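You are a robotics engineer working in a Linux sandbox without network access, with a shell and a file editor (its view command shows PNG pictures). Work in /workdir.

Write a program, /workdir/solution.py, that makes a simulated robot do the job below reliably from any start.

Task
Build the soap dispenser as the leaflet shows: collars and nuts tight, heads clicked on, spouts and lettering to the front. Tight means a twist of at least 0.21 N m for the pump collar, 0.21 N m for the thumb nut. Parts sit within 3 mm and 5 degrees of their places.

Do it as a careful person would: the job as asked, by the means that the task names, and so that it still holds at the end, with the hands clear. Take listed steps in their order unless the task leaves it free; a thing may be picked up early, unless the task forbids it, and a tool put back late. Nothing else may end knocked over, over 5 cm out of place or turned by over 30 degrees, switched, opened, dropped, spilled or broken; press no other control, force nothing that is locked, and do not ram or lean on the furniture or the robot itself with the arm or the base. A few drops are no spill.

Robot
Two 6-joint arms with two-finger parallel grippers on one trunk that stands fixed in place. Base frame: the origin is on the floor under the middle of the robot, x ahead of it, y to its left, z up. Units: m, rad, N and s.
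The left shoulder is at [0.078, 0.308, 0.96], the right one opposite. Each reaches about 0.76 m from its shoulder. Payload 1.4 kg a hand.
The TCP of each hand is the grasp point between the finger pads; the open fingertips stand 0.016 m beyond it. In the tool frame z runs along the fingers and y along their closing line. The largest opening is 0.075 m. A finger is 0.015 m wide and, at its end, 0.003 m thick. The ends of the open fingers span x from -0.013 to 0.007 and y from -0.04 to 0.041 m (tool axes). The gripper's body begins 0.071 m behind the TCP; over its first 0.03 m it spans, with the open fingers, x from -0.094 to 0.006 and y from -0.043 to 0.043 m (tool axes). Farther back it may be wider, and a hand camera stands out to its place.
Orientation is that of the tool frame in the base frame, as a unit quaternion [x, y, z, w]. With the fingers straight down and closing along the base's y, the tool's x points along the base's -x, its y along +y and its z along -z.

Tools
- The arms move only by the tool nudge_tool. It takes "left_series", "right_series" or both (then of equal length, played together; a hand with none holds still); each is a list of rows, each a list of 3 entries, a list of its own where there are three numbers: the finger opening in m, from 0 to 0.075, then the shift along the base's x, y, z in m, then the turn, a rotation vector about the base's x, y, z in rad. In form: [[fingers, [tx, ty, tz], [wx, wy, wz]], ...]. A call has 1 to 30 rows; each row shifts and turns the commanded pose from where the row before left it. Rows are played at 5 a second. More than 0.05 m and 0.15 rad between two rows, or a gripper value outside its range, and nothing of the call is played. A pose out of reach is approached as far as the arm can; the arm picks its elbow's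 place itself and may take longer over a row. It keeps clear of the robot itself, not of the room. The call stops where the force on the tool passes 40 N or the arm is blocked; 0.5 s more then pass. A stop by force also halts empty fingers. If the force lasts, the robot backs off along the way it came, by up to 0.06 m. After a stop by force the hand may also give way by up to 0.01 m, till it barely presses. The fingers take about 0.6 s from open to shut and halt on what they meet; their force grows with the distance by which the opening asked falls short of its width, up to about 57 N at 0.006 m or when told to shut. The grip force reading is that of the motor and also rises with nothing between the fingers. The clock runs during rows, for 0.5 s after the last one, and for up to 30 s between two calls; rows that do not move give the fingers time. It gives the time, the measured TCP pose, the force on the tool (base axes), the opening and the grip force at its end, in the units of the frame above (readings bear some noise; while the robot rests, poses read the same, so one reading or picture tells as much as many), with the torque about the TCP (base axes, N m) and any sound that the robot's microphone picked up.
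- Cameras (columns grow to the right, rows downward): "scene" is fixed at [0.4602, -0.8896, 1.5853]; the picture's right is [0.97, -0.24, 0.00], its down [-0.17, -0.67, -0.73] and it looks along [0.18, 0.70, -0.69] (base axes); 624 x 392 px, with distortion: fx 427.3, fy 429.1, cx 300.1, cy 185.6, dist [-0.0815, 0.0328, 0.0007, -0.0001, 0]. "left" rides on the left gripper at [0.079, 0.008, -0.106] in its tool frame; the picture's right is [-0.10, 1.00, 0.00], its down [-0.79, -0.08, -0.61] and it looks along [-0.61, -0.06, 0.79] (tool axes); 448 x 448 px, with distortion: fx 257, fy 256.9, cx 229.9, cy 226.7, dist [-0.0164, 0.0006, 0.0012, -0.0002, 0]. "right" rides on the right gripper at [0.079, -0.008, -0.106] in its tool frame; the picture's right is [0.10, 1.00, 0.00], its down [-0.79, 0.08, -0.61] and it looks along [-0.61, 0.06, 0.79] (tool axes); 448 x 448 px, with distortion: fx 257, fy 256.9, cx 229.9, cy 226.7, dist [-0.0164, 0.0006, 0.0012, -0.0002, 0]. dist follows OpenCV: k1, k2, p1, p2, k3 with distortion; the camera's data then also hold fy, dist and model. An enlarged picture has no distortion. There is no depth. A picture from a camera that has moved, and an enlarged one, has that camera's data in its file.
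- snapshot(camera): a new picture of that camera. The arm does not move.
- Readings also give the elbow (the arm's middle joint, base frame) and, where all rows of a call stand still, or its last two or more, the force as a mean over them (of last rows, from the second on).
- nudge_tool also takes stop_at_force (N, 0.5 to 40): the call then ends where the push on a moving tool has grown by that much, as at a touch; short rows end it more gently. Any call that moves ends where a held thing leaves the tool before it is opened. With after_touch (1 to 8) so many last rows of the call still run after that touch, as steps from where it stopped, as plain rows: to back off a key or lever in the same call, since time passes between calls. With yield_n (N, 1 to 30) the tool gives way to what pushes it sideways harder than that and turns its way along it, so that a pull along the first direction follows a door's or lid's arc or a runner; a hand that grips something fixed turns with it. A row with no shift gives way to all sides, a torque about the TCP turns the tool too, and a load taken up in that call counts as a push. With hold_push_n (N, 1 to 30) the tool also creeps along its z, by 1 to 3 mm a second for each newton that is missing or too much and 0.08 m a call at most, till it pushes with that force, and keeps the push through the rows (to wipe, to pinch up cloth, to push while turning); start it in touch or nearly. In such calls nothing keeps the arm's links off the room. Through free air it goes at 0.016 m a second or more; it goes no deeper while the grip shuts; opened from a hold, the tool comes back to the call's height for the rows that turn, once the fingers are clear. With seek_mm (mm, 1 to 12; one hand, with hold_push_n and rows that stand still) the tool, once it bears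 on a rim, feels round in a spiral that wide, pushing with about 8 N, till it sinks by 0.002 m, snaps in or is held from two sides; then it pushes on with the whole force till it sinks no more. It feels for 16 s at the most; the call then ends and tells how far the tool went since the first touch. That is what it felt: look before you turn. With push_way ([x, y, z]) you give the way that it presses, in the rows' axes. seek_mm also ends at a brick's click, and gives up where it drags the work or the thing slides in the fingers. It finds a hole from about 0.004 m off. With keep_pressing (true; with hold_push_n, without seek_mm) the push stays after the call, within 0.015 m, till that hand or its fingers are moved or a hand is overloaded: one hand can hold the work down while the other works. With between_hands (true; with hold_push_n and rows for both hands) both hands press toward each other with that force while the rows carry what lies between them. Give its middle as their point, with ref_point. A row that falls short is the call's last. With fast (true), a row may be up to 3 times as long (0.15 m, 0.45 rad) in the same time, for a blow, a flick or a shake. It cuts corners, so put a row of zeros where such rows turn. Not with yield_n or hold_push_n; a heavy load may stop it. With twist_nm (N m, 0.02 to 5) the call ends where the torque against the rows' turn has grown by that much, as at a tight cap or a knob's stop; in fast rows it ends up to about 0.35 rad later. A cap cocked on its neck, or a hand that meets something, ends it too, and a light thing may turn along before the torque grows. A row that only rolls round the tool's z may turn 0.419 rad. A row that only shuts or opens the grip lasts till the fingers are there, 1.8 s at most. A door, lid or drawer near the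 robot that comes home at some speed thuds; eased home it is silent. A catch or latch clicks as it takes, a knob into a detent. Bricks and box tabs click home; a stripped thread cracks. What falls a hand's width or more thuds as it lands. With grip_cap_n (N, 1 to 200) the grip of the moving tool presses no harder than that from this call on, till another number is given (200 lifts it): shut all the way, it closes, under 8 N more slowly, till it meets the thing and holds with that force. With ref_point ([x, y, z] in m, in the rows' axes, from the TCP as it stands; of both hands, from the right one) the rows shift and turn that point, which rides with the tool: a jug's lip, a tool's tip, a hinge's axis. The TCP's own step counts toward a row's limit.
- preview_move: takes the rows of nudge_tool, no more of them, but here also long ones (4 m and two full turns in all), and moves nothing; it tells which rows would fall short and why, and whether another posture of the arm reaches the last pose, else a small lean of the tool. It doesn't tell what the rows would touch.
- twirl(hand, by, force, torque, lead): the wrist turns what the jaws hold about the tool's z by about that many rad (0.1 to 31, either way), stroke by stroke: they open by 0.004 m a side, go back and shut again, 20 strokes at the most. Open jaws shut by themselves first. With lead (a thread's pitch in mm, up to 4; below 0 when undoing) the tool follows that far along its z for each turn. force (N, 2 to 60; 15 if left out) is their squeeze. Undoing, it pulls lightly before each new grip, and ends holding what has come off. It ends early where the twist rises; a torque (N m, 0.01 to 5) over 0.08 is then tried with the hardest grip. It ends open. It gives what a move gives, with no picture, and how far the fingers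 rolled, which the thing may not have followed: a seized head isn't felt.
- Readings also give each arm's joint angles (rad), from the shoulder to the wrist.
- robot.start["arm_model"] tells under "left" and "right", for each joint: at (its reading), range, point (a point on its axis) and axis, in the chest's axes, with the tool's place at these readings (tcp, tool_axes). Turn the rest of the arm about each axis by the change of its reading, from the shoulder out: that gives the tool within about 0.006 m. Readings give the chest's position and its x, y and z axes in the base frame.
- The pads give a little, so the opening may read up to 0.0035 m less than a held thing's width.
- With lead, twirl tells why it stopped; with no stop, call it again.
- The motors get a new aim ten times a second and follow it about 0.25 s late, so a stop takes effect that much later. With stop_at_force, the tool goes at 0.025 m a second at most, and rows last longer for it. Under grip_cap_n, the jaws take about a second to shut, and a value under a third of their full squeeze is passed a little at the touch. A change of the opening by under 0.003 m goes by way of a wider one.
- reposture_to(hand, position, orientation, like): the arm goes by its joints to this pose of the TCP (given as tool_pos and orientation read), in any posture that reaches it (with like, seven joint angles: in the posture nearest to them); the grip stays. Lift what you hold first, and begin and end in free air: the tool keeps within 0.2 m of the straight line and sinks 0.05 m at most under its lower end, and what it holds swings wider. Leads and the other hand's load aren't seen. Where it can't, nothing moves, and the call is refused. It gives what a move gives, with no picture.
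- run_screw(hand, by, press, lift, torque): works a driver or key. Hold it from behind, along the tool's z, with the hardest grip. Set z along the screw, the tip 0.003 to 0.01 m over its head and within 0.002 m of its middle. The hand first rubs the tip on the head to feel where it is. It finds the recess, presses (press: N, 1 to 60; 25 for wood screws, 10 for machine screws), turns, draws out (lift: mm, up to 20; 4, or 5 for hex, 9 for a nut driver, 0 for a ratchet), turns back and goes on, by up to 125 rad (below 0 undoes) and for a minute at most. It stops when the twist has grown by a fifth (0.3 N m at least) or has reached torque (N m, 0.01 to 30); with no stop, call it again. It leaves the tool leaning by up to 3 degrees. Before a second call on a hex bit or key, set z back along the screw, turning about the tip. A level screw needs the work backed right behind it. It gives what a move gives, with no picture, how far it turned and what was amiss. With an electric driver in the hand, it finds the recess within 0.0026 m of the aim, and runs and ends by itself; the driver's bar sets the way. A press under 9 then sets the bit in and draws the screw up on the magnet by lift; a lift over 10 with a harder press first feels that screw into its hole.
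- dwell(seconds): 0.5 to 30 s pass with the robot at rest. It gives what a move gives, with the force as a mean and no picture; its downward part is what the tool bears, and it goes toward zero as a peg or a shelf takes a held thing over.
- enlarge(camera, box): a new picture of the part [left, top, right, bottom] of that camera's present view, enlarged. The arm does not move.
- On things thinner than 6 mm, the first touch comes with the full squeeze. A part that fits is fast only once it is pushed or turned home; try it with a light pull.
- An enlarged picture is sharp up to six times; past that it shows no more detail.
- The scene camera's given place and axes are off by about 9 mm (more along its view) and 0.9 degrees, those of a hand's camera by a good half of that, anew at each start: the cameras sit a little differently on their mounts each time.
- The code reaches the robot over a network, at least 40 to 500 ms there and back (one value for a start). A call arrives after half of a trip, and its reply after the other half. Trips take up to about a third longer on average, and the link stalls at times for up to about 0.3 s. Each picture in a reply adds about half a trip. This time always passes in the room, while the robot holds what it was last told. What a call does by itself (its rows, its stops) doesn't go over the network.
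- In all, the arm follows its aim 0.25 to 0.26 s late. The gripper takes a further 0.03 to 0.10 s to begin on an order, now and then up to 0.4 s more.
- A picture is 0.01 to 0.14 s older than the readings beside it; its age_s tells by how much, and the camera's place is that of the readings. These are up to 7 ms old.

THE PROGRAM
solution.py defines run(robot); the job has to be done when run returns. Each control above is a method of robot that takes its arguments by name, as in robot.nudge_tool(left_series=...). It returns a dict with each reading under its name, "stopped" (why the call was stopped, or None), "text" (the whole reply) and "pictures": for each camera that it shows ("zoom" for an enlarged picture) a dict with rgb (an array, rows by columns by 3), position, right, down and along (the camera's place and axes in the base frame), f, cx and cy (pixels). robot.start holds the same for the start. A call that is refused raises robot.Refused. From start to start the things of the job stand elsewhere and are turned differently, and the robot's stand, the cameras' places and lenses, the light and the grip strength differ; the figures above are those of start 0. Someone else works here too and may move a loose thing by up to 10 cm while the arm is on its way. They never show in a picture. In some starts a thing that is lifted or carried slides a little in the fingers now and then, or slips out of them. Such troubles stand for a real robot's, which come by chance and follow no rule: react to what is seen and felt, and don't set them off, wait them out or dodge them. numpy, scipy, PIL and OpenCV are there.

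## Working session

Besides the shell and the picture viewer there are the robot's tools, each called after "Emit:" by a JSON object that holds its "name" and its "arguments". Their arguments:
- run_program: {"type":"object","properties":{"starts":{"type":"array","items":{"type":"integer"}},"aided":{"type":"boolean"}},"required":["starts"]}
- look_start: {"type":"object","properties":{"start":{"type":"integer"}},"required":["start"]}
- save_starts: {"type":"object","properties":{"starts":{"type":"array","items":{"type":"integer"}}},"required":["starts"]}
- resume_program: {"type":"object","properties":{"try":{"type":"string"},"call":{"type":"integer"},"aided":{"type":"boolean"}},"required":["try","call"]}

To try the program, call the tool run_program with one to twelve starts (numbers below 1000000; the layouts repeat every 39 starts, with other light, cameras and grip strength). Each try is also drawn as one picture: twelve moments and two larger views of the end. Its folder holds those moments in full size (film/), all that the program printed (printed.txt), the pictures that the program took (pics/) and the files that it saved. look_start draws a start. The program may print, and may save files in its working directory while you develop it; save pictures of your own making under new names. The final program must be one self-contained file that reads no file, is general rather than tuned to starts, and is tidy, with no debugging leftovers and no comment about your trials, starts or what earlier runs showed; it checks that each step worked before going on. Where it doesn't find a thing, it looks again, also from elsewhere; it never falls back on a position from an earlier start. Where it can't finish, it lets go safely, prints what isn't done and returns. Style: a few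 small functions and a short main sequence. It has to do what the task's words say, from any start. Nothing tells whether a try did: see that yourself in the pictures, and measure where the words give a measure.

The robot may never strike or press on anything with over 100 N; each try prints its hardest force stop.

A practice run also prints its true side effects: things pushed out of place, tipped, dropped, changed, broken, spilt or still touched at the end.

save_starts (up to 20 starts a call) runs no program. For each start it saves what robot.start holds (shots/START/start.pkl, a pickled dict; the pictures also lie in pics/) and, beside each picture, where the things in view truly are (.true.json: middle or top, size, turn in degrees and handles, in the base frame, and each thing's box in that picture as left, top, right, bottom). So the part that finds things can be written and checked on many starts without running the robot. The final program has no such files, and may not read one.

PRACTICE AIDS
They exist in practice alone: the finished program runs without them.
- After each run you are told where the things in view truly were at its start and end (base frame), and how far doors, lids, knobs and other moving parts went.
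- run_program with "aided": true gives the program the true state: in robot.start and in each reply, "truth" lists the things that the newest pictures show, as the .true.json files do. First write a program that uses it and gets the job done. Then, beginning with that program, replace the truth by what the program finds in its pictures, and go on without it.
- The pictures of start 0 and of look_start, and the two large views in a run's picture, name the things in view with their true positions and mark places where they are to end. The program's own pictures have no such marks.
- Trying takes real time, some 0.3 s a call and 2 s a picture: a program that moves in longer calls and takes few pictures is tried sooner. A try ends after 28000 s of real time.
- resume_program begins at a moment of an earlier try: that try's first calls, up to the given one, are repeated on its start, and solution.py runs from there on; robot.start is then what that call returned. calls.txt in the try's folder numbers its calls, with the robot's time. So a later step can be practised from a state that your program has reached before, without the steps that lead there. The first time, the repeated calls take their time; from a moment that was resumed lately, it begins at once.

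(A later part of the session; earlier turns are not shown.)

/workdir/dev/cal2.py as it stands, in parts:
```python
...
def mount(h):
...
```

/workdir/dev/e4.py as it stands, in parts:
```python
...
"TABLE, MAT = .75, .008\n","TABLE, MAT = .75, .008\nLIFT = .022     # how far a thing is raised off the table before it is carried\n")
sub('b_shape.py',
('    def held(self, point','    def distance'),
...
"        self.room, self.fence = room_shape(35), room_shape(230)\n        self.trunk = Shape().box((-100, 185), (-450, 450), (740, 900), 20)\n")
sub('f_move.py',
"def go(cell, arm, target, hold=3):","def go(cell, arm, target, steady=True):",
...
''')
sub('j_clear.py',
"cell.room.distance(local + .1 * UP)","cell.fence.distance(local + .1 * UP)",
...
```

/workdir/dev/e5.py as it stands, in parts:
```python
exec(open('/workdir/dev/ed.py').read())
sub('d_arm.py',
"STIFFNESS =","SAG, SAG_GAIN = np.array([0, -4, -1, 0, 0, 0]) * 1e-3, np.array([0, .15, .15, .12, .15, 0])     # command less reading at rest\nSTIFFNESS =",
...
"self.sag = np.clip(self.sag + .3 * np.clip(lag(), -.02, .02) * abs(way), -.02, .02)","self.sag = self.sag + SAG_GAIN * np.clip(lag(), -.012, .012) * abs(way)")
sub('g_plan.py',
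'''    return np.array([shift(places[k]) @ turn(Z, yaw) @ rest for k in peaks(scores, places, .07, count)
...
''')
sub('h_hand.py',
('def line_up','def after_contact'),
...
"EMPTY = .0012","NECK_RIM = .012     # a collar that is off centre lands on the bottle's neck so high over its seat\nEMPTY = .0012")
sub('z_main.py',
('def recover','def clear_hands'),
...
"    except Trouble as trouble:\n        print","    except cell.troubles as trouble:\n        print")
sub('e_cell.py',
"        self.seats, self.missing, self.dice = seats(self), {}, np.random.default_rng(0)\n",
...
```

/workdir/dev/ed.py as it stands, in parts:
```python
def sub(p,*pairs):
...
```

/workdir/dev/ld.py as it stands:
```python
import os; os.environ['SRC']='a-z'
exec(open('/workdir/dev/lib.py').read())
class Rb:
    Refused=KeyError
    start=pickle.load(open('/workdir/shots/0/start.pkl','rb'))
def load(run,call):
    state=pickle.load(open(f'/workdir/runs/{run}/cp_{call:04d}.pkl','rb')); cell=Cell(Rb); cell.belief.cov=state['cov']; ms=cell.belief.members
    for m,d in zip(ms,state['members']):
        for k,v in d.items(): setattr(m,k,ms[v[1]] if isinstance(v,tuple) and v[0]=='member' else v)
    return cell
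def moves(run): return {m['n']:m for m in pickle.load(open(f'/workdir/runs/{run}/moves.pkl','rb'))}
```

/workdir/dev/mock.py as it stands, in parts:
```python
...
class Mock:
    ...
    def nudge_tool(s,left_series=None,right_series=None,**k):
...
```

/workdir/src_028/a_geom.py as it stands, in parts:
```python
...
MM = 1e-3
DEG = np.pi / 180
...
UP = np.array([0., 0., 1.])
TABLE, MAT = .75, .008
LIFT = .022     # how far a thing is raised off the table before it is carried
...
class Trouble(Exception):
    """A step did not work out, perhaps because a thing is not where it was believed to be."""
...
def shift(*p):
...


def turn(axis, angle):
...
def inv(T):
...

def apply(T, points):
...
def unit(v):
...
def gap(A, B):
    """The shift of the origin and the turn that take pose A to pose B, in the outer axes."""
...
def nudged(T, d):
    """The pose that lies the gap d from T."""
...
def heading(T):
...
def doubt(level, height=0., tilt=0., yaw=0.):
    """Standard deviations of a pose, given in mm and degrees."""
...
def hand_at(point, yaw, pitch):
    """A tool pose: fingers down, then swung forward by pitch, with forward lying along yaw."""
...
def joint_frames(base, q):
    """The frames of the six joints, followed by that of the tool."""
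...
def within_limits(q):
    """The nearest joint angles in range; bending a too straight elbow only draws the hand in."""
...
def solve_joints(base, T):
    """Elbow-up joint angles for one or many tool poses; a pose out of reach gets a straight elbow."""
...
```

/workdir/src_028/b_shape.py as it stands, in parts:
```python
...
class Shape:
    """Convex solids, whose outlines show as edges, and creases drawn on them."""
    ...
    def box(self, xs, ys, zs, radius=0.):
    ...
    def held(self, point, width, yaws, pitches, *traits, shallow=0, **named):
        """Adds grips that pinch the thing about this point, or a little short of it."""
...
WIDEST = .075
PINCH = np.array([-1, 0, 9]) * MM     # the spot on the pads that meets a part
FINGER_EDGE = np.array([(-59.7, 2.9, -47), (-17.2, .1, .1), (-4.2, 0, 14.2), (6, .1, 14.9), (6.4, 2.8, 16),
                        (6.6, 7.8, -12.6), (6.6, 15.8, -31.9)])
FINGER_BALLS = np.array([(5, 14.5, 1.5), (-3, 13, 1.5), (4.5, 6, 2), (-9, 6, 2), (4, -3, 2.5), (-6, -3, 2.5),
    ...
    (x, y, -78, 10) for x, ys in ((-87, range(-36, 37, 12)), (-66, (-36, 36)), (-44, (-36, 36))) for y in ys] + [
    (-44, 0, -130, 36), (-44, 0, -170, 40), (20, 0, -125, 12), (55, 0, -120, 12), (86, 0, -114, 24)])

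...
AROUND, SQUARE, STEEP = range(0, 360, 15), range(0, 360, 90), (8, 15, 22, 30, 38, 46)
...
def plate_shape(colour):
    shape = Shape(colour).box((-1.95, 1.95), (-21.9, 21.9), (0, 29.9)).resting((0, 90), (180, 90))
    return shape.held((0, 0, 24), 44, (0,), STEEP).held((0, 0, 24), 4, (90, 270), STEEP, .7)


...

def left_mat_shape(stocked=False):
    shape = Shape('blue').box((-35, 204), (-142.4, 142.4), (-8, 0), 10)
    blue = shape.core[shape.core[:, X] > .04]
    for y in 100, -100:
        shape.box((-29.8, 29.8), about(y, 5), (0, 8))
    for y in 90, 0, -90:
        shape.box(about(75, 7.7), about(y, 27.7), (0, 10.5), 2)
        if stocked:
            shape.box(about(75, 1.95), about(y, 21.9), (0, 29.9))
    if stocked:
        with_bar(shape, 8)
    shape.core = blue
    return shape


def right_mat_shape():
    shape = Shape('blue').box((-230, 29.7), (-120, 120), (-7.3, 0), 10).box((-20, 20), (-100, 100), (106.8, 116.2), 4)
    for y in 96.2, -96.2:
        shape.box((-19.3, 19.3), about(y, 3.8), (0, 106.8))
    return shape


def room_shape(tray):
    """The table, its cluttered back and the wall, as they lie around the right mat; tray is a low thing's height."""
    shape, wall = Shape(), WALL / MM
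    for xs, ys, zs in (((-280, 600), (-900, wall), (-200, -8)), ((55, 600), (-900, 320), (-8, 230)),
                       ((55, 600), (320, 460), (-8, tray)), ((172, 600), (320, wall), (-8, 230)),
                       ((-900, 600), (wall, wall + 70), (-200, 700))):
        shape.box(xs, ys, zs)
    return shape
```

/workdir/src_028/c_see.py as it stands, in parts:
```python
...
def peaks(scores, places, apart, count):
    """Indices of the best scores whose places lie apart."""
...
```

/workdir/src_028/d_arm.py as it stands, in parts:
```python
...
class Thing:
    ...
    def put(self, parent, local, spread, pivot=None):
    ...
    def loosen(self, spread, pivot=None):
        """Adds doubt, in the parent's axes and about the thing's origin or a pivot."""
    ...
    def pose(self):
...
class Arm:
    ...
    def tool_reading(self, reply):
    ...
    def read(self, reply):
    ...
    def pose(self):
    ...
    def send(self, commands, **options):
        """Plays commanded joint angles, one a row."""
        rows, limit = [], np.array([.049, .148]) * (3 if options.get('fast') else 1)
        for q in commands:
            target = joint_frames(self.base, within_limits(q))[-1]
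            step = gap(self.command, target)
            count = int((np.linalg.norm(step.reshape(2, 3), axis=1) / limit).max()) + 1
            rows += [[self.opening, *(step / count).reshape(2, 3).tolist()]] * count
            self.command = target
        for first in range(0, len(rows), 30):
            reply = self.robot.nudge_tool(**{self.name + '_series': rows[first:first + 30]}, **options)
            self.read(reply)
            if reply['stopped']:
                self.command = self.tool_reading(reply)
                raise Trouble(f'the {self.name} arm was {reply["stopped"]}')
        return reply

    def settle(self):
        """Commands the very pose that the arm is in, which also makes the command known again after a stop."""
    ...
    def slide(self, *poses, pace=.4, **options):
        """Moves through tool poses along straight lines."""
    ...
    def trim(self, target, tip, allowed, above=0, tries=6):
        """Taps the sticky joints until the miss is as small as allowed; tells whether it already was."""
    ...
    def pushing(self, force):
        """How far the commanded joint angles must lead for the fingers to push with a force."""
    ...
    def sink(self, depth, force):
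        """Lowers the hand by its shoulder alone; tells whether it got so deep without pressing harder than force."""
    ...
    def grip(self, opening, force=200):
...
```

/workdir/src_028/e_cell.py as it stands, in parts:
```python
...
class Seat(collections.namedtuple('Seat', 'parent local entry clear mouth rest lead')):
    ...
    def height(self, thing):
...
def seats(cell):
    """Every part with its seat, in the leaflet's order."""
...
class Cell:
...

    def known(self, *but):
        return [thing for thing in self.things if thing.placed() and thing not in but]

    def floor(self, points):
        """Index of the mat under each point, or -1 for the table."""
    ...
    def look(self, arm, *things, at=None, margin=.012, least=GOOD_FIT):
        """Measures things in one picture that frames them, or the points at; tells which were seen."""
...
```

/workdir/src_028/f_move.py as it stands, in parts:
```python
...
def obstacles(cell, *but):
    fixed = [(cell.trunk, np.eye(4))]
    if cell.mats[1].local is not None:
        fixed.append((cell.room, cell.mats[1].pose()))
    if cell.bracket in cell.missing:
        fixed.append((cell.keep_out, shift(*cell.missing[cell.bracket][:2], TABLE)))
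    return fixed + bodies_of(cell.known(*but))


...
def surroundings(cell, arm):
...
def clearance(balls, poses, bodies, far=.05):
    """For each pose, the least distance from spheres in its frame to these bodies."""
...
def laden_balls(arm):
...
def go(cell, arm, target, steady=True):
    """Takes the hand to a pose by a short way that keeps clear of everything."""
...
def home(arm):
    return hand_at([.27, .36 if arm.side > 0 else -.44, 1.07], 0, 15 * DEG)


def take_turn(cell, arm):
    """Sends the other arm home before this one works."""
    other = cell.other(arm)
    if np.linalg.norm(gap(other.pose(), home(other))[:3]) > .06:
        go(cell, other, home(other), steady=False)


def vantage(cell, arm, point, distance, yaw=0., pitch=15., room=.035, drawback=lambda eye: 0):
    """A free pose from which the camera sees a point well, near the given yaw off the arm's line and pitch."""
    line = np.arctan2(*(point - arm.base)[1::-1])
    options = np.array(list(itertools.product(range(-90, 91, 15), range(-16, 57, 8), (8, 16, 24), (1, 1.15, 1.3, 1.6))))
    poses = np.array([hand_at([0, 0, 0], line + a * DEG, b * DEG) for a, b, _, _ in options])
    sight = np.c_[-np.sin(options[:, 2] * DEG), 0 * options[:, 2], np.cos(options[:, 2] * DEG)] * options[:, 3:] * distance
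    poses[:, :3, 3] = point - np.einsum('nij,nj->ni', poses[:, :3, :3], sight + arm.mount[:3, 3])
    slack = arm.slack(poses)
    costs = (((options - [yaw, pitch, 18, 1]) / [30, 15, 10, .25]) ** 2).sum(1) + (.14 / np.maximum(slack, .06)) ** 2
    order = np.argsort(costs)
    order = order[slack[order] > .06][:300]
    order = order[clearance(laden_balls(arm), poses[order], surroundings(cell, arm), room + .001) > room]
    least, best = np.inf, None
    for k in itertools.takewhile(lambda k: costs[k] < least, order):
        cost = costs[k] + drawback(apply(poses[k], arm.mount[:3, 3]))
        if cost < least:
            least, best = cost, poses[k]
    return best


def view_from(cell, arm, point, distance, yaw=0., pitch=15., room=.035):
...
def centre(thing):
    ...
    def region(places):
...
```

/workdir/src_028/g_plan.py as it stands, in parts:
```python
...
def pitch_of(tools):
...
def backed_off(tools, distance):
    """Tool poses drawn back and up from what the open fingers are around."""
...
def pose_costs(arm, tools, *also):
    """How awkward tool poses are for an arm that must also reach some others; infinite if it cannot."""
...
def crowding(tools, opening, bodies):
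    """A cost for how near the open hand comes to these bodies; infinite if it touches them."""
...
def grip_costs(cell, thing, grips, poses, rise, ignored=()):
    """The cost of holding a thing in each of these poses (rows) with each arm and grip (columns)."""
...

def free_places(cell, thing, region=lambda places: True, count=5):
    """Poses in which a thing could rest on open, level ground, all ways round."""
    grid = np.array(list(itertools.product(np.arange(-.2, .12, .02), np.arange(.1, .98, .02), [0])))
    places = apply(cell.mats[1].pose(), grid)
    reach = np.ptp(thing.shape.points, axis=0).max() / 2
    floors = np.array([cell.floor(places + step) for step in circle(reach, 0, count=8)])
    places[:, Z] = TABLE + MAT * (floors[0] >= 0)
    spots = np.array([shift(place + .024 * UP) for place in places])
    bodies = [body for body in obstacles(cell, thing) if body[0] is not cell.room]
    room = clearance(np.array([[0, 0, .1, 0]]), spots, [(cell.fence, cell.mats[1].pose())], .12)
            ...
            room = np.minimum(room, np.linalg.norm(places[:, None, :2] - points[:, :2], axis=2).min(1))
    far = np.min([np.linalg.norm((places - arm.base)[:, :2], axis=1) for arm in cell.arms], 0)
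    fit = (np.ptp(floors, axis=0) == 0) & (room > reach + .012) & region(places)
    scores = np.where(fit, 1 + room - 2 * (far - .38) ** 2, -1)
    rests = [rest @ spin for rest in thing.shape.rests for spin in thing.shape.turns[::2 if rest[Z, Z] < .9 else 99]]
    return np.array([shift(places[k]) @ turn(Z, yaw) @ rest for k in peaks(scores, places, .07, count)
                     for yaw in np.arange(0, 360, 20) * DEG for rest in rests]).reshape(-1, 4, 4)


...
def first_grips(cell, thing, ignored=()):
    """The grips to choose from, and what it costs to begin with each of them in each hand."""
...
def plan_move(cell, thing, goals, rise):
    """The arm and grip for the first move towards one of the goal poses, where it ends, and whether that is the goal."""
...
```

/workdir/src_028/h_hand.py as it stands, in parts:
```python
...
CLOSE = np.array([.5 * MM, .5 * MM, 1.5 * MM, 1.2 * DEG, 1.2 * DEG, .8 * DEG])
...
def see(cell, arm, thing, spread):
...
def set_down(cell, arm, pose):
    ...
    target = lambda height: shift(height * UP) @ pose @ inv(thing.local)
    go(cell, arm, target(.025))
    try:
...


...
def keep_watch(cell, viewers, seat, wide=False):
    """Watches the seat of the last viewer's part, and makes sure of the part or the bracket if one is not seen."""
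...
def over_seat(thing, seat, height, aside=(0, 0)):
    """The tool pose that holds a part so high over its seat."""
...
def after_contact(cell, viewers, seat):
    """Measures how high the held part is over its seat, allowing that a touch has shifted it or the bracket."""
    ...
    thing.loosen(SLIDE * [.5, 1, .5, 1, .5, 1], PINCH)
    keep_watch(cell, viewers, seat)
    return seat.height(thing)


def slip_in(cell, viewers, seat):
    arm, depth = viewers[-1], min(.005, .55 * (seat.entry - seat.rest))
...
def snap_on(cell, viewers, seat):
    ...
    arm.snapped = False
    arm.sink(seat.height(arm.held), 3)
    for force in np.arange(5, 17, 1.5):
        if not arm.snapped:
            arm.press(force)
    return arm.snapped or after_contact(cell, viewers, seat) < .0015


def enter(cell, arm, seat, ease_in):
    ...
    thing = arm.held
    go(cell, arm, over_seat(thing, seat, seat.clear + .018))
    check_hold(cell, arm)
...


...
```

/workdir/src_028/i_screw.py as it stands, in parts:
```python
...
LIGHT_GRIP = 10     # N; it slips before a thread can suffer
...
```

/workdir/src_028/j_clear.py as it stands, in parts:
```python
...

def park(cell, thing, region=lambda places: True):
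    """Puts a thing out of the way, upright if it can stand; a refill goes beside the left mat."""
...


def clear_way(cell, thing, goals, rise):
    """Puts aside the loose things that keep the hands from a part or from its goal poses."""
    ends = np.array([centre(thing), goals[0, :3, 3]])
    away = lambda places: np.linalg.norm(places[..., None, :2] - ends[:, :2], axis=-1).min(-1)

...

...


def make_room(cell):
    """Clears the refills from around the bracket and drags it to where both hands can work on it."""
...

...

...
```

```bash
cd /workdir; cp -r src src_028b; grep -n "mats\[1\].pose()" src/*.py | cut -c1-170; cat > dev/e8.py <<'E'
exec(open('/workdir/dev/ed.py').read())
sub('d_arm.py', ('''        """Plays commanded joint angles, one a row."""''', '''        return reply

    def settle'''), '''        """Plays commanded joint angles, one a row; rows count to four decimals."""
        rows, limit = [], np.array([.049, .148]) * (3 if options.get('fast') else 1)
        for q in commands:
            target = joint_frames(self.base, within_limits(q))[-1]
            count = int((np.linalg.norm(gap(self.command, target).reshape(2, 3), axis=1) / limit).max()) + 1
            for left in range(count, 0, -1):
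                step = (gap(self.command, target) / left).round(4)
                rows.append([self.opening, *step.reshape(2, 3).tolist()])
                self.command = nudged(self.command, step)
        for first in range(0, len(rows), 30):
            reply = self.robot.nudge_tool(**{self.name + '_series': rows[first:first + 30]}, **options)
            self.read(reply)
            if reply['stopped'] or 'out of reach' in reply['text']:
                self.command = self.tool_reading(reply)
                raise Trouble(f'the {self.name} arm was {reply["stopped"] or "sent out of reach"}')
''')
sub('b_shape.py','(-44, 0, -130, 36), (-44, 0, -170, 40), (20,','(-44, 0, -130, 36), (-44, 0, -170, 40), (-44, 0, -225, 40), (20,',
 'PINCH = np.array([-1, 0, 9]) * MM     # the spot on the pads that meets a part\n','PINCH = np.array([-1, 0, 9]) * MM     # the spot on the pads that meets a part\nFINGERTIP = np.array([1, 0, 16]) * MM\n',
 'held((0, 0, 24), 4, (90, 270), STEEP, .7)','held((0, 0, 24), 4, (90, 270), STEEP, 1.2)',
 ('def left_mat_shape','    blue ='),'''def mat_shape(xs, ys, thickness):
    """A mat, which the fingers may seem to graze since its height is not known exactly."""
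    shape = Shape('blue').box(xs, ys, (-thickness, 0), 10)
    shape.blocks[0, Z] -= 2.5 * MM
    return shape


def left_mat_shape(stocked=False):
    shape = mat_shape((-35, 204), (-142.4, 142.4), 8)
''',
 "Shape('blue').box((-230, 29.7), (-120, 120), (-7.3, 0), 10).box(","mat_shape((-230, 29.7), (-120, 120), 7.3).box(",
 '(((-280, 600), (-900, wall), (-200, -8)),','(((-280, 600), (-900, wall), (-200, -9.5)),')
sub('e_cell.py','''    def known(self''','''    def site(self):
        """The level frame of the right mat, in which the room is laid out."""
        return shift(*self.mats[1].local[:2, 3], TABLE + MAT) @ turn(Z, heading(self.mats[1].local))

    def known(self''')
import re
for f in 'f_move','g_plan','j_clear':
    p=f'/workdir/src/{f}.py'; s=open(p).read(); open(p,'w').write(s.replace('cell.mats[1].pose()','cell.site()'))
sub('f_move.py','1.07], 0, 15 * DEG)','1.07], 0, 25 * DEG)',
 ('''    options = np.array(list(itertools.product(range(-90, 91, 15), range(-16''','''        cost = costs[k] + drawback'''),
'''    options = np.array(list(itertools.product(range(-90, 91, 15), range(-16, 57, 8), (8, 16, 24), (-24, 0, 24), (1, 1.15, 1.3, 1.6))))
    poses = np.array([hand_at([0, 0, 0], line + a * DEG, b * DEG) for a, b in options[:, :2]])
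    sight = unit(np.c_[np.tan(options[:, 2:4] * DEG) * [-1, 1], np.ones(len(options))]) * options[:, 4:] * distance
    poses[:, :3, 3] = point - np.einsum('nij,nj->ni', poses[:, :3, :3], sight + arm.mount[:3, 3])
    slack, balls, bodies = arm.slack(poses), laden_balls(arm), surroundings(cell, arm)
    costs = (((options - [yaw, pitch, 18, 0, 1]) / [30, 15, 10, 17, .25]) ** 2).sum(1) + (.14 / np.maximum(slack, .06)) ** 2
    order = np.argsort(costs)
    free = (k for batch in np.array_split(order[slack[order] > .06], 20)
            for k in batch[clearance(balls, poses[batch], bodies, room + .001) > room])
    least, best = np.inf, None
    for k in itertools.takewhile(lambda k: costs[k] < least, free):
''')
sub('g_plan.py','region=lambda places: True, count=5):','region=lambda places: True):',
 '"""Poses in which a thing could rest on open, level ground, all ways round."""','"""Poses in which a thing could rest on open, level ground, all ways round, near either arm or both."""',
 'np.arange(-.2, .12, .02), np.arange(.1, .98, .02)','np.arange(-.2, .12, .02), np.arange(-.3, .98, .02)',
 ('    far = np.min([np.linalg.norm((places - arm','    rests = [rest'),'''    far = np.array([np.linalg.norm((places - arm.base)[:, :2], axis=1) for arm in cell.arms])
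    fit = (np.ptp(floors, axis=0) == 0) & (room > reach + .012) & region(places)
    chosen = {k for way, count in ((far[0], 3), (far[1], 2), (far.max(0), 3))
              for k in peaks(np.where(fit, 1 + room - 2 * (way - .38) ** 2, -1), places, .07, count)}
''',
 'for k in peaks(scores, places, .07, count)\n','for k in sorted(chosen)\n')
sub('h_hand.py','''    go(cell, arm, target(.025))''','''    take_turn(cell, arm)
    go(cell, arm, target(.025))''',
 '''    go(cell, arm, over_seat(thing, seat, seat.clear + .018))''','''    take_turn(cell, arm)
    go(cell, arm, over_seat(thing, seat, seat.clear + .018))''',
 '''    keep_watch(cell, viewers, seat)
    return seat.height(thing)
''','''    keep_watch(cell, viewers, seat)
    if np.linalg.norm(apply(inv(seat.pose()) @ thing.pose(), (seat.mouth - seat.height(thing)) * UP)[:2]) > .005:
        raise Trouble(f'the {thing.name} has come down beside its seat')
    return seat.height(thing)
''',
 '''    arm.sink(seat.height(arm.held), 3)
''','''    arm.sink(seat.height(arm.held), 3)
    if not arm.snapped and seat.height(arm.held) > .006 and after_contact(cell, viewers, seat) > .0065:
        return False
''')
sub('j_clear.py','''def make_room(cell):''','''def rake(cell, thing):
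    """Draws a low part that no grip reaches out of its nook, with the shut fingers pressed on its top."""
    top = np.r_[centre(thing)[:2], apply(thing.pose(), thing.shape.points)[:, Z].max() + .007]
    if top[Z] > TABLE + .06 or first_grips(cell, thing)[1].min() < 12:
        return
    ways = list(itertools.product(np.arange(-90, 91, 15) * DEG, (35, 45, 53), (90, -90), (.045, .065)))
    tools = np.array([hand_at(top, yaw, pitch * DEG) @ turn(Z, roll * DEG) @ shift(-FINGERTIP) for yaw, pitch, roll, _ in ways])
    steps = np.array([shift(-length * turn(Z, yaw)[:3, X]) for yaw, _, _, length in ways])
    ends, bodies = steps @ thing.pose(), obstacles(cell, thing)
    costs = (grip_costs(cell, thing, thing.shape.grips, ends, LIFT).min(1)
             + sum(crowding(shift(height * UP) @ way, 0, bodies) for way in (tools, steps @ tools) for height in (-.008, .004))
             + np.where(cell.floor(ends[:, :3, 3]) == cell.floor(top[None]), 0, np.inf)
             + [pose_costs(arm, tools, steps @ tools) for arm in cell.arms])
    side, k = np.unravel_index(costs.argmin(), costs.shape)
    if not np.isfinite(costs[side, k]):
        return
    arm, tool = cell.arms[side], inv(thing.pose()) @ tools[k]
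    take_turn(cell, arm)
    arm.grip(0, LIGHT_GRIP)
    go(cell, arm, shift(.012 * UP) @ steps[k] @ tools[k])
    thing.loosen(doubt(2, .2, .2, 2))
    cell.look(arm, thing)
    arm.slide(thing.pose() @ tool, pace=.25)
    arm.trim(thing.pose() @ tool, FINGERTIP, 4 * CLOSE, tries=3)
    arm.sink(.018, 3)
    arm.slide(steps[k] @ arm.pose(), pace=.2, lead=arm.pushing(2 * unit(steps[k, :3, 3]) - 4 * UP))
    thing.put(None, ends[k], doubt(8, .4, .3, 20))
    arm.slide(backed_off(arm.pose(), .04))
    arm.opening = WIDEST
    view_from(cell, arm, centre(thing), .22, 0, 20)
    see(cell, arm, thing, doubt(2, .2, .2, 2))


def make_room(cell):''')
sub('z_main.py','''            clear_way(cell, thing, goals, rise)
''','''            clear_way(cell, thing, goals, rise)
        if not thing.parent:
            rake(cell, thing)
''')
E
python3 dev/e8.py; grep -n "blocks\[0\]" src/*.py; cat dev/m7.py | head -3; grep -E "CHECKPOINT|FAILED" runs/028_start41/log.txt | tail -14 | cut -c1-100;  grep -E "CHECKPOINT|FAILED" runs/028_start53/log.txt | tail -14 | cut -c1-100
```

```text
src/f_move.py:8:        fixed.append((cell.room, cell.mats[1].pose()))
src/f_move.py:154:        x, y, _ = apply(inv(cell.mats[1].pose()), places).T
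src/f_move.py:231:    places = apply(cell.mats[1].pose(), [(x, y, 0) for x in (-.17, .03) for y in (-.2, .05, .3, .55, .8)])
src/f_move.py:240:    cell.left.wall = apply(cell.mats[1].pose(), [-.1, WALL, 0])[Y]
src/g_plan.py:50:    places = apply(cell.mats[1].pose(), grid)
src/g_plan.py:56:    room = clearance(np.array([[0, 0, .1, 0]]), spots, [(cell.fence, cell.mats[1].pose())], .12)
src/j_clear.py:10:    x, y, _ = cell.mats[1].pose()[:3, 3]
src/j_clear.py:39:    local = apply(inv(cell.mats[1].pose()), grid)
src/j_clear.py:119:    aside = lambda places: (apply(inv(cell.mats[1].pose()), places)[:, Y] > .55) | (thing not in cell.refills)
src/j_clear.py:148:        x, y, _ = apply(inv(cell.mats[1].pose()), centre(refill))
src/e_cell.py:83:                block = mat.shape.blocks[0]
for n in ('recover','withdraw','park','make_room','check_bracket','lose','find_again'): traced(n)
_slid=has_slid
def has_slid(cell,view,arm):
 649.4 c388 CHECKPOINT purple refill
 769.8 c456 CHECKPOINT green refill
 846.5 c504 CHECKPOINT insert 1
 921.8 c553 CHECKPOINT insert 2
 989.6 c598 CHECKPOINT insert 3
 995.9 c601 FAILED collar 1 : the collar 1 is not where it should be
1016.7 c613 FAILED collar 1 : no grip brings the collar 1 to its place
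1040.5 c625 FAILED collar 1 : no grip brings the collar 1 to its place
1065.0 c637 FAILED collar 1 : no grip brings the collar 1 to its place
1089.0 c649 FAILED collar 1 : no grip brings the collar 1 to its place
1113.3 c661 FAILED collar 1 : no grip brings the collar 1 to its place
1137.9 c673 FAILED collar 1 : no grip brings the collar 1 to its place
1162.4 c685 FAILED collar 1 : no grip brings the collar 1 to its place
1177.8 c693 CHECKPOINT end
 654.8 c369 CHECKPOINT purple refill
 721.0 c409 CHECKPOINT green refill
 794.1 c458 CHECKPOINT insert 1
 862.6 c505 CHECKPOINT insert 2
 929.7 c550 CHECKPOINT insert 3
 936.0 c553 FAILED collar 1 : the collar 1 is not where it should be
 956.4 c565 FAILED collar 1 : no grip brings the collar 1 to its place
 979.5 c577 FAILED collar 1 : no grip brings the collar 1 to its place
1006.1 c591 FAILED collar 1 : no grip brings the collar 1 to its place
1041.2 c608 FAILED collar 1 : no grip brings the collar 1 to its place
1073.4 c624 FAILED collar 1 : no grip brings the collar 1 to its place
1097.8 c637 FAILED collar 1 : no grip brings the collar 1 to its place
1133.0 c654 FAILED collar 1 : no grip brings the collar 1 to its place
1150.4 c662 CHECKPOINT end
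```

```bash
cd /workdir; sed -i "s/for n in ('recover',/for n in ('rake','recover',/" dev/m7.py; cat > dev/t.py <<'E'
exec(open('/workdir/dev/ld.py').read())
np.set_printoptions(precision=3,suppress=True,linewidth=200)
import time
class Stop(Exception): pass
for run,c in (('028_start41',693),('028_start53',662)):
  for dx,dy in ((0,0),(.012,0),(0,.09 if c==693 else .02),(0,-.04)):
    cell=load(run,c); cell.mats[0].shape=left_mat_shape(); thing=cell.collars[0]; thing.local=shift(dx,dy,0)@thing.local
    def take_turn(cell,arm):
        f=sys._getframe(1).f_locals; print(apply(inv(cell.site()),centre(thing)),arm.name,np.array(f['ways'][f['k']])/[DEG,1,1,1],f['costs'].min(),np.isfinite(f['costs']).sum(),solve_joints(arm.base,f['tools'][f['k']])); raise Stop
    t=time.time()
    try: rake(cell,thing); print('no rake',apply(inv(cell.site()),centre(thing)),first_grips(cell,thing)[1].min())
    except Stop: pass
    print('  %.1fs'%(time.time()-t))
cell=load('028_start44',976); thing=cell.nuts[0]; seat=cell.seats[thing]; r=plan_move(cell,thing,seat.pose()@thing.shape.turns,seat.clear+.018); print(r[0].name,pitch_of(r[1].tool)/DEG,r[2][:3,3],r[3]); print(np.unique(free_places(cell,thing)[:,:3,3].round(3),axis=0))
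E
python3 dev/t.py
```

```text
[ 0.001 -0.03   0.008] right [ 0.    45.    90.     0.065] 9.211559156113092 5 [-0.478  0.57   0.699 -1.995  0.331 -1.22 ]
  5.6s
no rake [ 0.013 -0.03   0.008] inf
  5.5s
[0.002 0.06  0.008] right [  0.     45.    -90.      0.045] 13.568315816668942 4 [ 0.075  0.497  0.88  -2.161 -0.053  1.518]
  5.4s
[ 0.001 -0.07   0.008] right [-15.     45.     90.      0.065] 6.351939269346511 6 [-0.501  0.564  0.729 -2.064  0.169 -1.4  ]
  5.5s
[-0.011 -0.003  0.009] right [ 15.     35.    -90.      0.065] 5.9733402260077115 4 [-0.052  0.566  0.527 -1.68   0.178  1.83 ]
  5.7s
[ 0.001 -0.003  0.009] right [ 15.     45.    -90.      0.045] 16.468636067106814 4 [-0.071  0.606  0.634 -1.998  0.233  1.81 ]
  5.5s
[-0.011  0.017  0.009] right [ 0.    45.    90.     0.065] 6.63741838198847 6 [-0.17   0.606  0.642 -2.026  0.12  -1.45 ]
  5.7s
[-0.012 -0.043  0.009] right [-15.     35.     90.      0.065] 4.652354268844671 26 [-0.244  0.593  0.482 -1.686 -0.01  -1.585]
  5.5s
right 22.00000000000001 [0.399 0.11  0.873] True
[[ 0.324 -0.579  0.75 ]
 [ 0.325  0.001  0.75 ]
 [ 0.325  0.081  0.75 ]
 [ 0.366  0.561  0.75 ]
 [ 0.384 -0.539  0.75 ]
 [ 0.446  0.541  0.75 ]
 [ 0.505  0.001  0.75 ]
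 [ 0.545  0.301  0.75 ]]
```

```bash
cd /workdir; ls; wc -l src/*; cat dev/m7.py; cat dev/build.py
```

```text
dev
pics
runs
shots
solution.py
src
src_022
src_025
src_028
src_028b
start0
   172 src/a_geom.py
   275 src/b_shape.py
   280 src/c_see.py
   323 src/d_arm.py
   182 src/e_cell.py
   251 src/f_move.py
   102 src/g_plan.py
   244 src/h_hand.py
    92 src/i_screw.py
   195 src/j_clear.py
   113 src/z_main.py
  2229 total
for n in ('rake','recover','withdraw','park','make_room','check_bracket','lose','find_again'): traced(n)
_slid=has_slid
def has_slid(cell,view,arm):
    r=_slid(cell,view,arm)
    if r: say('SLID',arm.held.name)
    return r
_settle=Arm.settle
def settle(s):
    n=DEV['n']; a=s.pose(); _settle(s); say('settle',s.name,DEV.get('tool'),fmt6(gap(a,s.pose())))
Arm.settle=settle
_recover=recover
def recover(*a,**k):
    try: return _recover(*a,**k)
    except Trouble as e: say('FAILED recover :',e); print('c%d recover: %s'%(DEV['n'],e)); raise
_drag=drag
def drag(cell,*a):
    want=dragged(spot_of(cell.bracket),*a); say('DRAG',np.array(a)*[1e3,1/DEG,1e3]); _drag(cell,*a); say('DRAGGED',spot_of(cell.bracket)*[1e3,1e3,1/DEG],'wanted',want*[1e3,1e3,1/DEG])
_persist=persist
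def persist(cell,step,*things):
    tag=things[0].name if things else step.__name__.replace('g','make_room') if step.__name__=='g' else step.__name__
    if tag in DEV['done']: return
    def logged(*a):
        try: return step(*a)
        except Trouble as e: say('FAILED',tag,':',e); print('c%d %s: %s'%(DEV['n'],tag,str(e)[:90])); raise
        except Exception as e: say('FAILED',tag,traceback.format_exc()); print('c%d %s: EXC %r'%(DEV['n'],tag,e)); raise Trouble(repr(e))
    _persist(cell,logged,*things); DEV['done'].append(tag); checkpoint(cell,tag,done=list(DEV['done']))
def dev_main(cell,state):
    global Cell
    DEV['done']=list(state['extra'].get('done',['survey'])) if state else []
    if state: cell.mats[0].shape=left_mat_shape()
    Cell=lambda robot:cell; real_run(None)
import sys,glob,zlib,base64
# build.py main.py [checkpoint]  -> dev solution ;  build.py final
src=''.join(open(f).read() for f in sorted(glob.glob('/workdir/src/[a-z]_*.py')))
if sys.argv[1]!='final':
    st=base64.b85encode(zlib.compress(open(sys.argv[2],'rb').read())).decode() if len(sys.argv)>2 else ''
    src+=open('/workdir/dev/wrap.py').read()+open('/workdir/dev/tr2.py').read()+open(sys.argv[1]).read()+'\nSTATE = %r\n'%st
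compile(src,'solution.py','exec'); open('/workdir/solution.py','w').write(src); print(src.count('\n'),'lines')
```

```bash
cd /workdir; cat src/j_clear.py src/z_main.py
```

```text
# ---------------------------------------------------------------- bringing the bracket within reach of both hands

TRAIL = .26     # a bracket dragged by one post trails like a cart with wheels this far behind it


def best_spot(cell):
    """Where the bracket is best built on (x, y, yaw): between the mats, near the table's edge, facing the robot."""
    x, y, _ = cell.site()[:3, 3]
    return np.array([max(x - .205, .39), np.clip(-.02, y + .275, y + .31), 0])


def misplacement(spots, best):
    """Below 1 where the bracket stands well enough."""
    off = spots - best
    off[..., 2] = wrap(off[..., 2])
    return abs(off / [.055, .045, 18 * DEG]).max(-1)


def spot_of(thing):
    return np.r_[thing.pose()[:2, 3], heading(thing.pose())]


def dragged(spots, post, way, length):
    """Where the bracket ends if a post is drawn along a line, at the angle way to the line from the other post."""
    outward = spots[..., 2] + np.sign(post) * np.pi / 2
    left = 2 * np.arctan(np.tan(way / 2) * np.exp(-length / TRAIL))
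    place = (spots[..., 0] + 1j * spots[..., 1] + abs(post) * np.exp(1j * outward)
             + np.exp(1j * (outward + way)) * (length - abs(post) * np.exp(-1j * left)))
    return np.stack([place.real, place.imag, spots[..., 2] + way - left], -1)


def floor_plan(cell):
    """A function that tells how much room the bracket has at spots."""
    grid = np.moveaxis(np.mgrid[.1:.9:.004, -.5:.5:.004, :1], 0, -1)[:, :, 0] + UP * (TABLE + .004)
    room = np.min([thing.shape.distance(apply(inv(thing.pose()), grid))
                   for thing in cell.known(cell.bracket) if not thing.parent], 0)
    local = apply(inv(cell.site()), grid)
    room = np.min([room, cell.fence.distance(local + .1 * UP), local[..., X] + .31], 0)
    rim = np.add.outer([-.043, .031], 1j * np.linspace(-.137, .137, 8)).ravel()

    def room_at(spots):
        points = spots[..., :1] + 1j * spots[..., 1:2] + rim * np.exp(1j * spots[..., 2:])
        cells = (np.stack([points.real, points.imag], -1) - grid[0, 0, :2]) / .004 + .5
        rows, columns = np.moveaxis(np.clip(cells.astype(int), 0, np.array(room.shape) - 1), -1, 0)
        return room[rows, columns].min(-1)
    return room_at


def plan_drags(cell, first_drags):
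    """Of the first drags (post, way, length) that a hand can make, the one that starts the shortest series."""
    room_at, best, spots, firsts, costs = floor_plan(cell), best_spot(cell), spot_of(cell.bracket)[None], None, np.zeros(1)
    drags = np.array(np.meshgrid(np.array(POSTS) * MM, np.arange(-120, 121, 15) * DEG, np.arange(.02, .17, .02), indexing='ij'))
    margin = min(room_at(spots)[0] - .004, .008)
    for _ in range(9):
        ends = dragged(spots[:, None, None, None], *drags)
        post = ends[..., :2] + drags[0, ..., None] * np.stack([-np.sin(ends[..., 2]), np.cos(ends[..., 2])], -1)
        reach = np.min([np.linalg.norm(post - arm.base[:2], axis=-1) for arm in cell.arms], 0)
        room = np.minimum.accumulate(room_at(ends), -1)
        free = (room > margin) & (np.maximum.accumulate(reach, -1) < .68)
        parents, *which = np.nonzero(free if firsts is not None else free & first_drags(drags, ends[0], free[0]))
        if not len(parents):
            break
        spots, made = ends[(parents, *which)], drags[(slice(None), *which)].T
        firsts = made if firsts is None else firsts[parents]
        costs = costs[parents] + np.maximum(.025 - room[(parents, *which)], 0) * 15 + abs(made[:, 1]) ** 4 / 100
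        off = misplacement(spots, best)
        if off.min() < .6:
            return firsts[np.where(off < .6, costs + off, np.inf).argmin()]
        order = np.argsort(costs + abs(wrap(spots[:, 2])) / .6 + np.linalg.norm(spots[:, :2] - best[:2], axis=1) / .12)
        kept = order[np.sort(np.unique((spots[order] // [.015, .015, .1]) @ [1, 1e3, 1e6], return_index=True)[1])[:250]]
        spots, firsts, costs = spots[kept], firsts[kept], costs[kept]
    raise Trouble('there is no room to turn the bracket round')


def post_shift(bracket, post, way, length):
    return length * (bracket.pose() @ turn(Z, np.sign(post) * np.pi / 2 + way))[:3, X]


def drag_costs(cell, drags):
    """The cost of each drag (rows) with each arm and grip (columns)."""
    bracket = cell.bracket
    tools, start = np.array([grip.tool for grip in bracket.shape.grips]), bracket.pose()
    poses = np.array([start] + [shift(post_shift(bracket, *drag)) @ start for drag in drags])
    costs = grip_costs(cell, bracket, bracket.shape.grips, poses, 0)
    costs = costs[0] + costs[1:]
    for row, drag, (x, y, yaw) in zip(costs, drags, dragged(spot_of(bracket), *drags.T)):
        end = inv(shift(x, y, TABLE) @ turn(Z, yaw)) @ shift(post_shift(bracket, *drag)) @ start
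        fits = (tools[:, Y, 3] * drag[0] > 0) & (clearance(hand_balls(.024), end @ tools, [(bracket.shape, np.eye(4))]) > 0)
        row[~np.tile(fits, 2)] = np.inf
    return costs


def drag(cell, post, way, length):
    bracket = cell.bracket
    side, index = divmod(drag_costs(cell, np.array([[post, way, length]])).argmin(), len(bracket.shape.grips))
    arm, grip = cell.arms[side], bracket.shape.grips[index]
    reach_around(cell, arm, bracket, grip)
    arm.grip(0, 20)
    start, step, pull = arm.pose(), post_shift(bracket, post, way, length), 3 + 3 * abs(np.cos(way))
    drawn = lambda: unit(step) @ (arm.pose() - start)[:3, 3]
    try:
        for _ in range(4):
            arm.slide(shift(step) @ start, pace=.25, lead=arm.pushing(pull * unit(step)))
            if length - drawn() < .008:
                break
            pull = min(pull + (length - drawn()) / .008, 11)
    finally:
        x, y, yaw = dragged(spot_of(bracket), post, way, drawn())
        bracket.put(None, shift(x, y, TABLE) @ turn(Z, yaw), doubt(5, .5, .2, 7), apply(arm.pose(), PINCH))
    let_go(cell, arm, grip.width + .012, .1)
    view_from(cell, arm, centre(bracket), .33, 0, 20)
    see(cell, arm, bracket, doubt(2, .2, .1, 1))


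def park(cell, thing, region=lambda places: True):
    """Puts a thing out of the way, upright if it can stand; a refill goes beside the left mat."""
    aside = lambda places: (apply(inv(cell.site()), places)[:, Y] > .55) | (thing not in cell.refills)
    places = free_places(cell, thing, lambda places: region(places) & aside(places))
    if not len(places):
        raise Trouble(f'there is no room to put the {thing.name} aside')
    set_down(cell, *bring(cell, thing, places[places[:, Z, Z] > places[:, Z, Z].max() - .1], LIFT))


def clear_way(cell, thing, goals, rise):
    """Puts aside the loose things that keep the hands from a part or from its goal poses."""
    ends = np.array([centre(thing), goals[0, :3, 3]])
    away = lambda places: np.linalg.norm(places[..., None, :2] - ends[:, :2], axis=-1).min(-1)

    def cost(ignored):
        grips, start = first_grips(cell, thing, ignored)
        return (start + np.minimum(grip_costs(cell, thing, grips, goals, rise, ignored).min(0), 12)).min()

    for _ in range(3):
        near = [other for other in cell.known(thing, cell.bracket, *cell.mats) if not other.parent and away(centre(other)) < .2]
        if not near or (now := cost([])) < 6 or now <= cost(near) + 5:
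            return
        blame = lambda other: (cost([each for each in near if each is not other]), -away(centre(other)))
        park(cell, max(near, key=blame), lambda places: away(places) > .17)


def rake(cell, thing):
    """Draws a low part that no grip reaches out of its nook, with the shut fingers pressed on its top."""
    top = np.r_[centre(thing)[:2], apply(thing.pose(), thing.shape.points)[:, Z].max() + .007]
    if top[Z] > TABLE + .06 or first_grips(cell, thing)[1].min() < 12:
        return
    ways = list(itertools.product(np.arange(-90, 91, 15) * DEG, (35, 45, 53), (90, -90), (.045, .065)))
    tools = np.array([hand_at(top, yaw, pitch * DEG) @ turn(Z, roll * DEG) @ shift(-FINGERTIP) for yaw, pitch, roll, _ in ways])
    steps = np.array([shift(-length * turn(Z, yaw)[:3, X]) for yaw, _, _, length in ways])
    ends, bodies = steps @ thing.pose(), obstacles(cell, thing)
    costs = (grip_costs(cell, thing, thing.shape.grips, ends, LIFT).min(1)
             + sum(crowding(shift(height * UP) @ way, 0, bodies) for way in (tools, steps @ tools) for height in (-.008, .004))
             + np.where(cell.floor(ends[:, :3, 3]) == cell.floor(top[None]), 0, np.inf)
             + [pose_costs(arm, tools, steps @ tools) for arm in cell.arms])
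    side, k = np.unravel_index(costs.argmin(), costs.shape)
    if not np.isfinite(costs[side, k]):
        return
    arm, tool = cell.arms[side], inv(thing.pose()) @ tools[k]
    take_turn(cell, arm)
    arm.grip(0, LIGHT_GRIP)
    go(cell, arm, shift(.012 * UP) @ steps[k] @ tools[k])
    thing.loosen(doubt(2, .2, .2, 2))
    cell.look(arm, thing)
    arm.slide(thing.pose() @ tool, pace=.25)
    arm.trim(thing.pose() @ tool, FINGERTIP, 4 * CLOSE, tries=3)
    arm.sink(.018, 3)
    arm.slide(steps[k] @ arm.pose(), pace=.2, lead=arm.pushing(2 * unit(steps[k, :3, 3]) - 4 * UP))
    thing.put(None, ends[k], doubt(8, .4, .3, 20))
    arm.slide(backed_off(arm.pose(), .04))
    arm.opening = WIDEST
    view_from(cell, arm, centre(thing), .22, 0, 20)
    see(cell, arm, thing, doubt(2, .2, .2, 2))


def make_room(cell):
    """Clears the refills from around the bracket and drags it to where both hands can work on it."""
    bracket, placed = cell.bracket, lambda: misplacement(spot_of(cell.bracket), best_spot(cell)) < 1
    for refill in sorted(cell.refills, key=lambda refill: -centre(refill)[Y]):
        near = bracket.shape.distance(apply(inv(bracket.pose()), centre(refill))) < .13
        x, y, _ = apply(inv(cell.site()), centre(refill))
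        if not refill.parent and x < .06 and y < .49 and (near or not placed()):
            clear_way(cell, refill, refill.pose()[None], LIFT)
            park(cell, refill)

    def first_drags(drags, ends, free):
        free = free.copy()
        free[free] = drag_costs(cell, drags[:, free].T).min(1) < 25
        return free

    for _ in range(14):
        if placed():
            return
        drag(cell, *plan_drags(cell, first_drags))
    raise Trouble('the bracket does not come round')


# ---------------------------------------------------------------- the job

def install(cell, thing):
    seat = cell.seats[thing]
    if not seat.holds(thing):
        goals, rise = seat.pose() @ thing.shape.turns, seat.clear + .018
        if thing.parent not in cell.arms:
            clear_way(cell, thing, goals, rise)
        if not thing.parent:
            rake(cell, thing)
        arm, goal = bring(cell, thing, goals, rise)
        thing.local = thing.local @ inv(goal) @ seat.pose()
        push_home(cell, enter(cell, arm, seat, snap_on if thing in cell.heads else slip_in), seat)
    if not seat.holds(thing):
        raise Trouble(f'the {thing.name} is not in its seat')
    if seat.lead:
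        screw_down(cell, thing, seat)


def withdraw(cell, arm):
    """Takes a hand out of whatever it was doing; it keeps only a part that it carries."""
    arm.settle()
    if not arm.held:
        arm.grip(max(arm.opening, arm.width + .012))
    for _ in range(6):
        step = shift(.03 * UP) @ arm.pose() if arm.held else backed_off(arm.pose(), .03)
        if clearance(laden_balls(arm), arm.pose()[None], bodies_of(cell.known(arm.held))) > .02 or arm.slack(step) < 0:
            break
        arm.slide(step)
    arm.settle()


def check_bracket(cell):
    """Measures the bracket from afar, as it may have been pushed; tells whether it is seen."""
    cell.bracket.loosen(doubt(8, .2, .1, 5))
    return any(view_from(cell, arm, centre(cell.bracket), .36, 0, 20) and cell.look(arm, cell.bracket, margin=.04, least=.24)[0]
               for arm in sorted(cell.arms, key=lambda arm: arm.held is not None))


def lose(cell, thing):
    cell.missing[thing] = np.minimum(centre(thing), [np.inf, np.inf, TABLE + .07])
    thing.forget()
    if thing is cell.bracket and any(refill.parent is thing for refill in cell.refills):
        thing.shape.core = thing.shape.core[abs(thing.shape.core[:, Y]) > .097]


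def find_again(cell, thing):
    place = cell.missing[thing]
    arms = sorted(cell.arms, key=lambda arm: (arm.held is not None, np.linalg.norm(place - arm.base)))
    if not any(search_near(cell, arm, thing, place, .12) for arm in arms):
        comb(cell, [thing], table_lookouts(cell, place), on_table(cell))
    del cell.missing[thing]


def recover(cell, suspects, wanted, keep):
    """Frees the hands after a step went wrong, and finds again what has slipped from them or may have moved."""
    for arm in cell.arms:
        withdraw(cell, arm)
        if arm.held and arm.width < EMPTY:
            lose(cell, arm.held)
            arm.held = None
    for thing in suspects:
        if thing and thing.placed() and thing is not cell.bracket and thing.parent not in cell.arms:
            lose(cell, thing)
    if cell.bracket.placed() and not check_bracket(cell):
        lose(cell, cell.bracket)
    for thing in sorted(cell.missing, key=lambda thing: thing is not cell.bracket):
        find_again(cell, thing)
    for arm in cell.arms:
        if arm.held and not (keep and arm.held in wanted):
            park(cell, arm.held)
    if wanted and cell.bar.parent is not cell.bracket and misplacement(spot_of(cell.bracket), best_spot(cell)) > 1.3:
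        make_room(cell)


def persist(cell, step, *things):
    """Does a step, and after trouble recovers and goes on with it from where things then are."""
    trouble, stands = None, all(thing.shape.rests[0][Z, Z] > .9 for thing in things)
    for count in range(8):
        try:
            if trouble:
                suspects = [getattr(trouble, 'thing', None), *(thing for thing in things if not thing.parent)]
                recover(cell, suspects, things, keep=count % (2 if stands else 5) > 0)
            return step(cell, *things)
        except cell.troubles as problem:
            trouble = problem
    raise trouble


def clear_hands(cell):
    for arm in cell.arms:
        with contextlib.suppress(*cell.troubles):
            withdraw(cell, arm)
            if arm.held and arm.width > EMPTY:
                park(cell, arm.held)
        with contextlib.suppress(*cell.troubles):
            go(cell, arm, home(arm))


def run(robot):
    cell = Cell(robot)
    parts = list(cell.seats)
    try:
        persist(cell, survey)
        persist(cell, make_room)
        while parts:
            persist(cell, install, parts[0])
            del parts[0]
    except cell.troubles as trouble:
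        print(f'Stopped, as {trouble}. Not done:', ', '.join(part.name for part in parts))
    clear_hands(cell)
```

```bash
cd /workdir; python3 dev/build.py dev/m7.py; (timeout 560 python3 dev/mock.py 2 2>&1 | tail -15 | cut -c1-200)
```

```text
2394 lines
c116 orange plate: the orange plate has come down beside its seat
c147 orange plate: the orange plate has come down beside its seat
c246 green plate: the green plate has come down beside its seat
c602 collar 1: the fingers have missed the collar 1
c627 collar 1: the fingers do not get around the collar 1
c643 collar 1: the fingers have missed the collar 1
c660 collar 1: the fingers have missed the collar 1
c677 collar 1: the fingers have missed the collar 1
c694 collar 1: the fingers have missed the collar 1
c711 collar 1: the fingers have missed the collar 1
c728 collar 1: the fingers have missed the collar 1
Stopped, as the fingers have missed the collar 1. Not done: collar 1, collar 2, collar 3, lock bar, nut 1, nut 2, head 1, head 2, head 3
t 1087 calls 737 real 423
```

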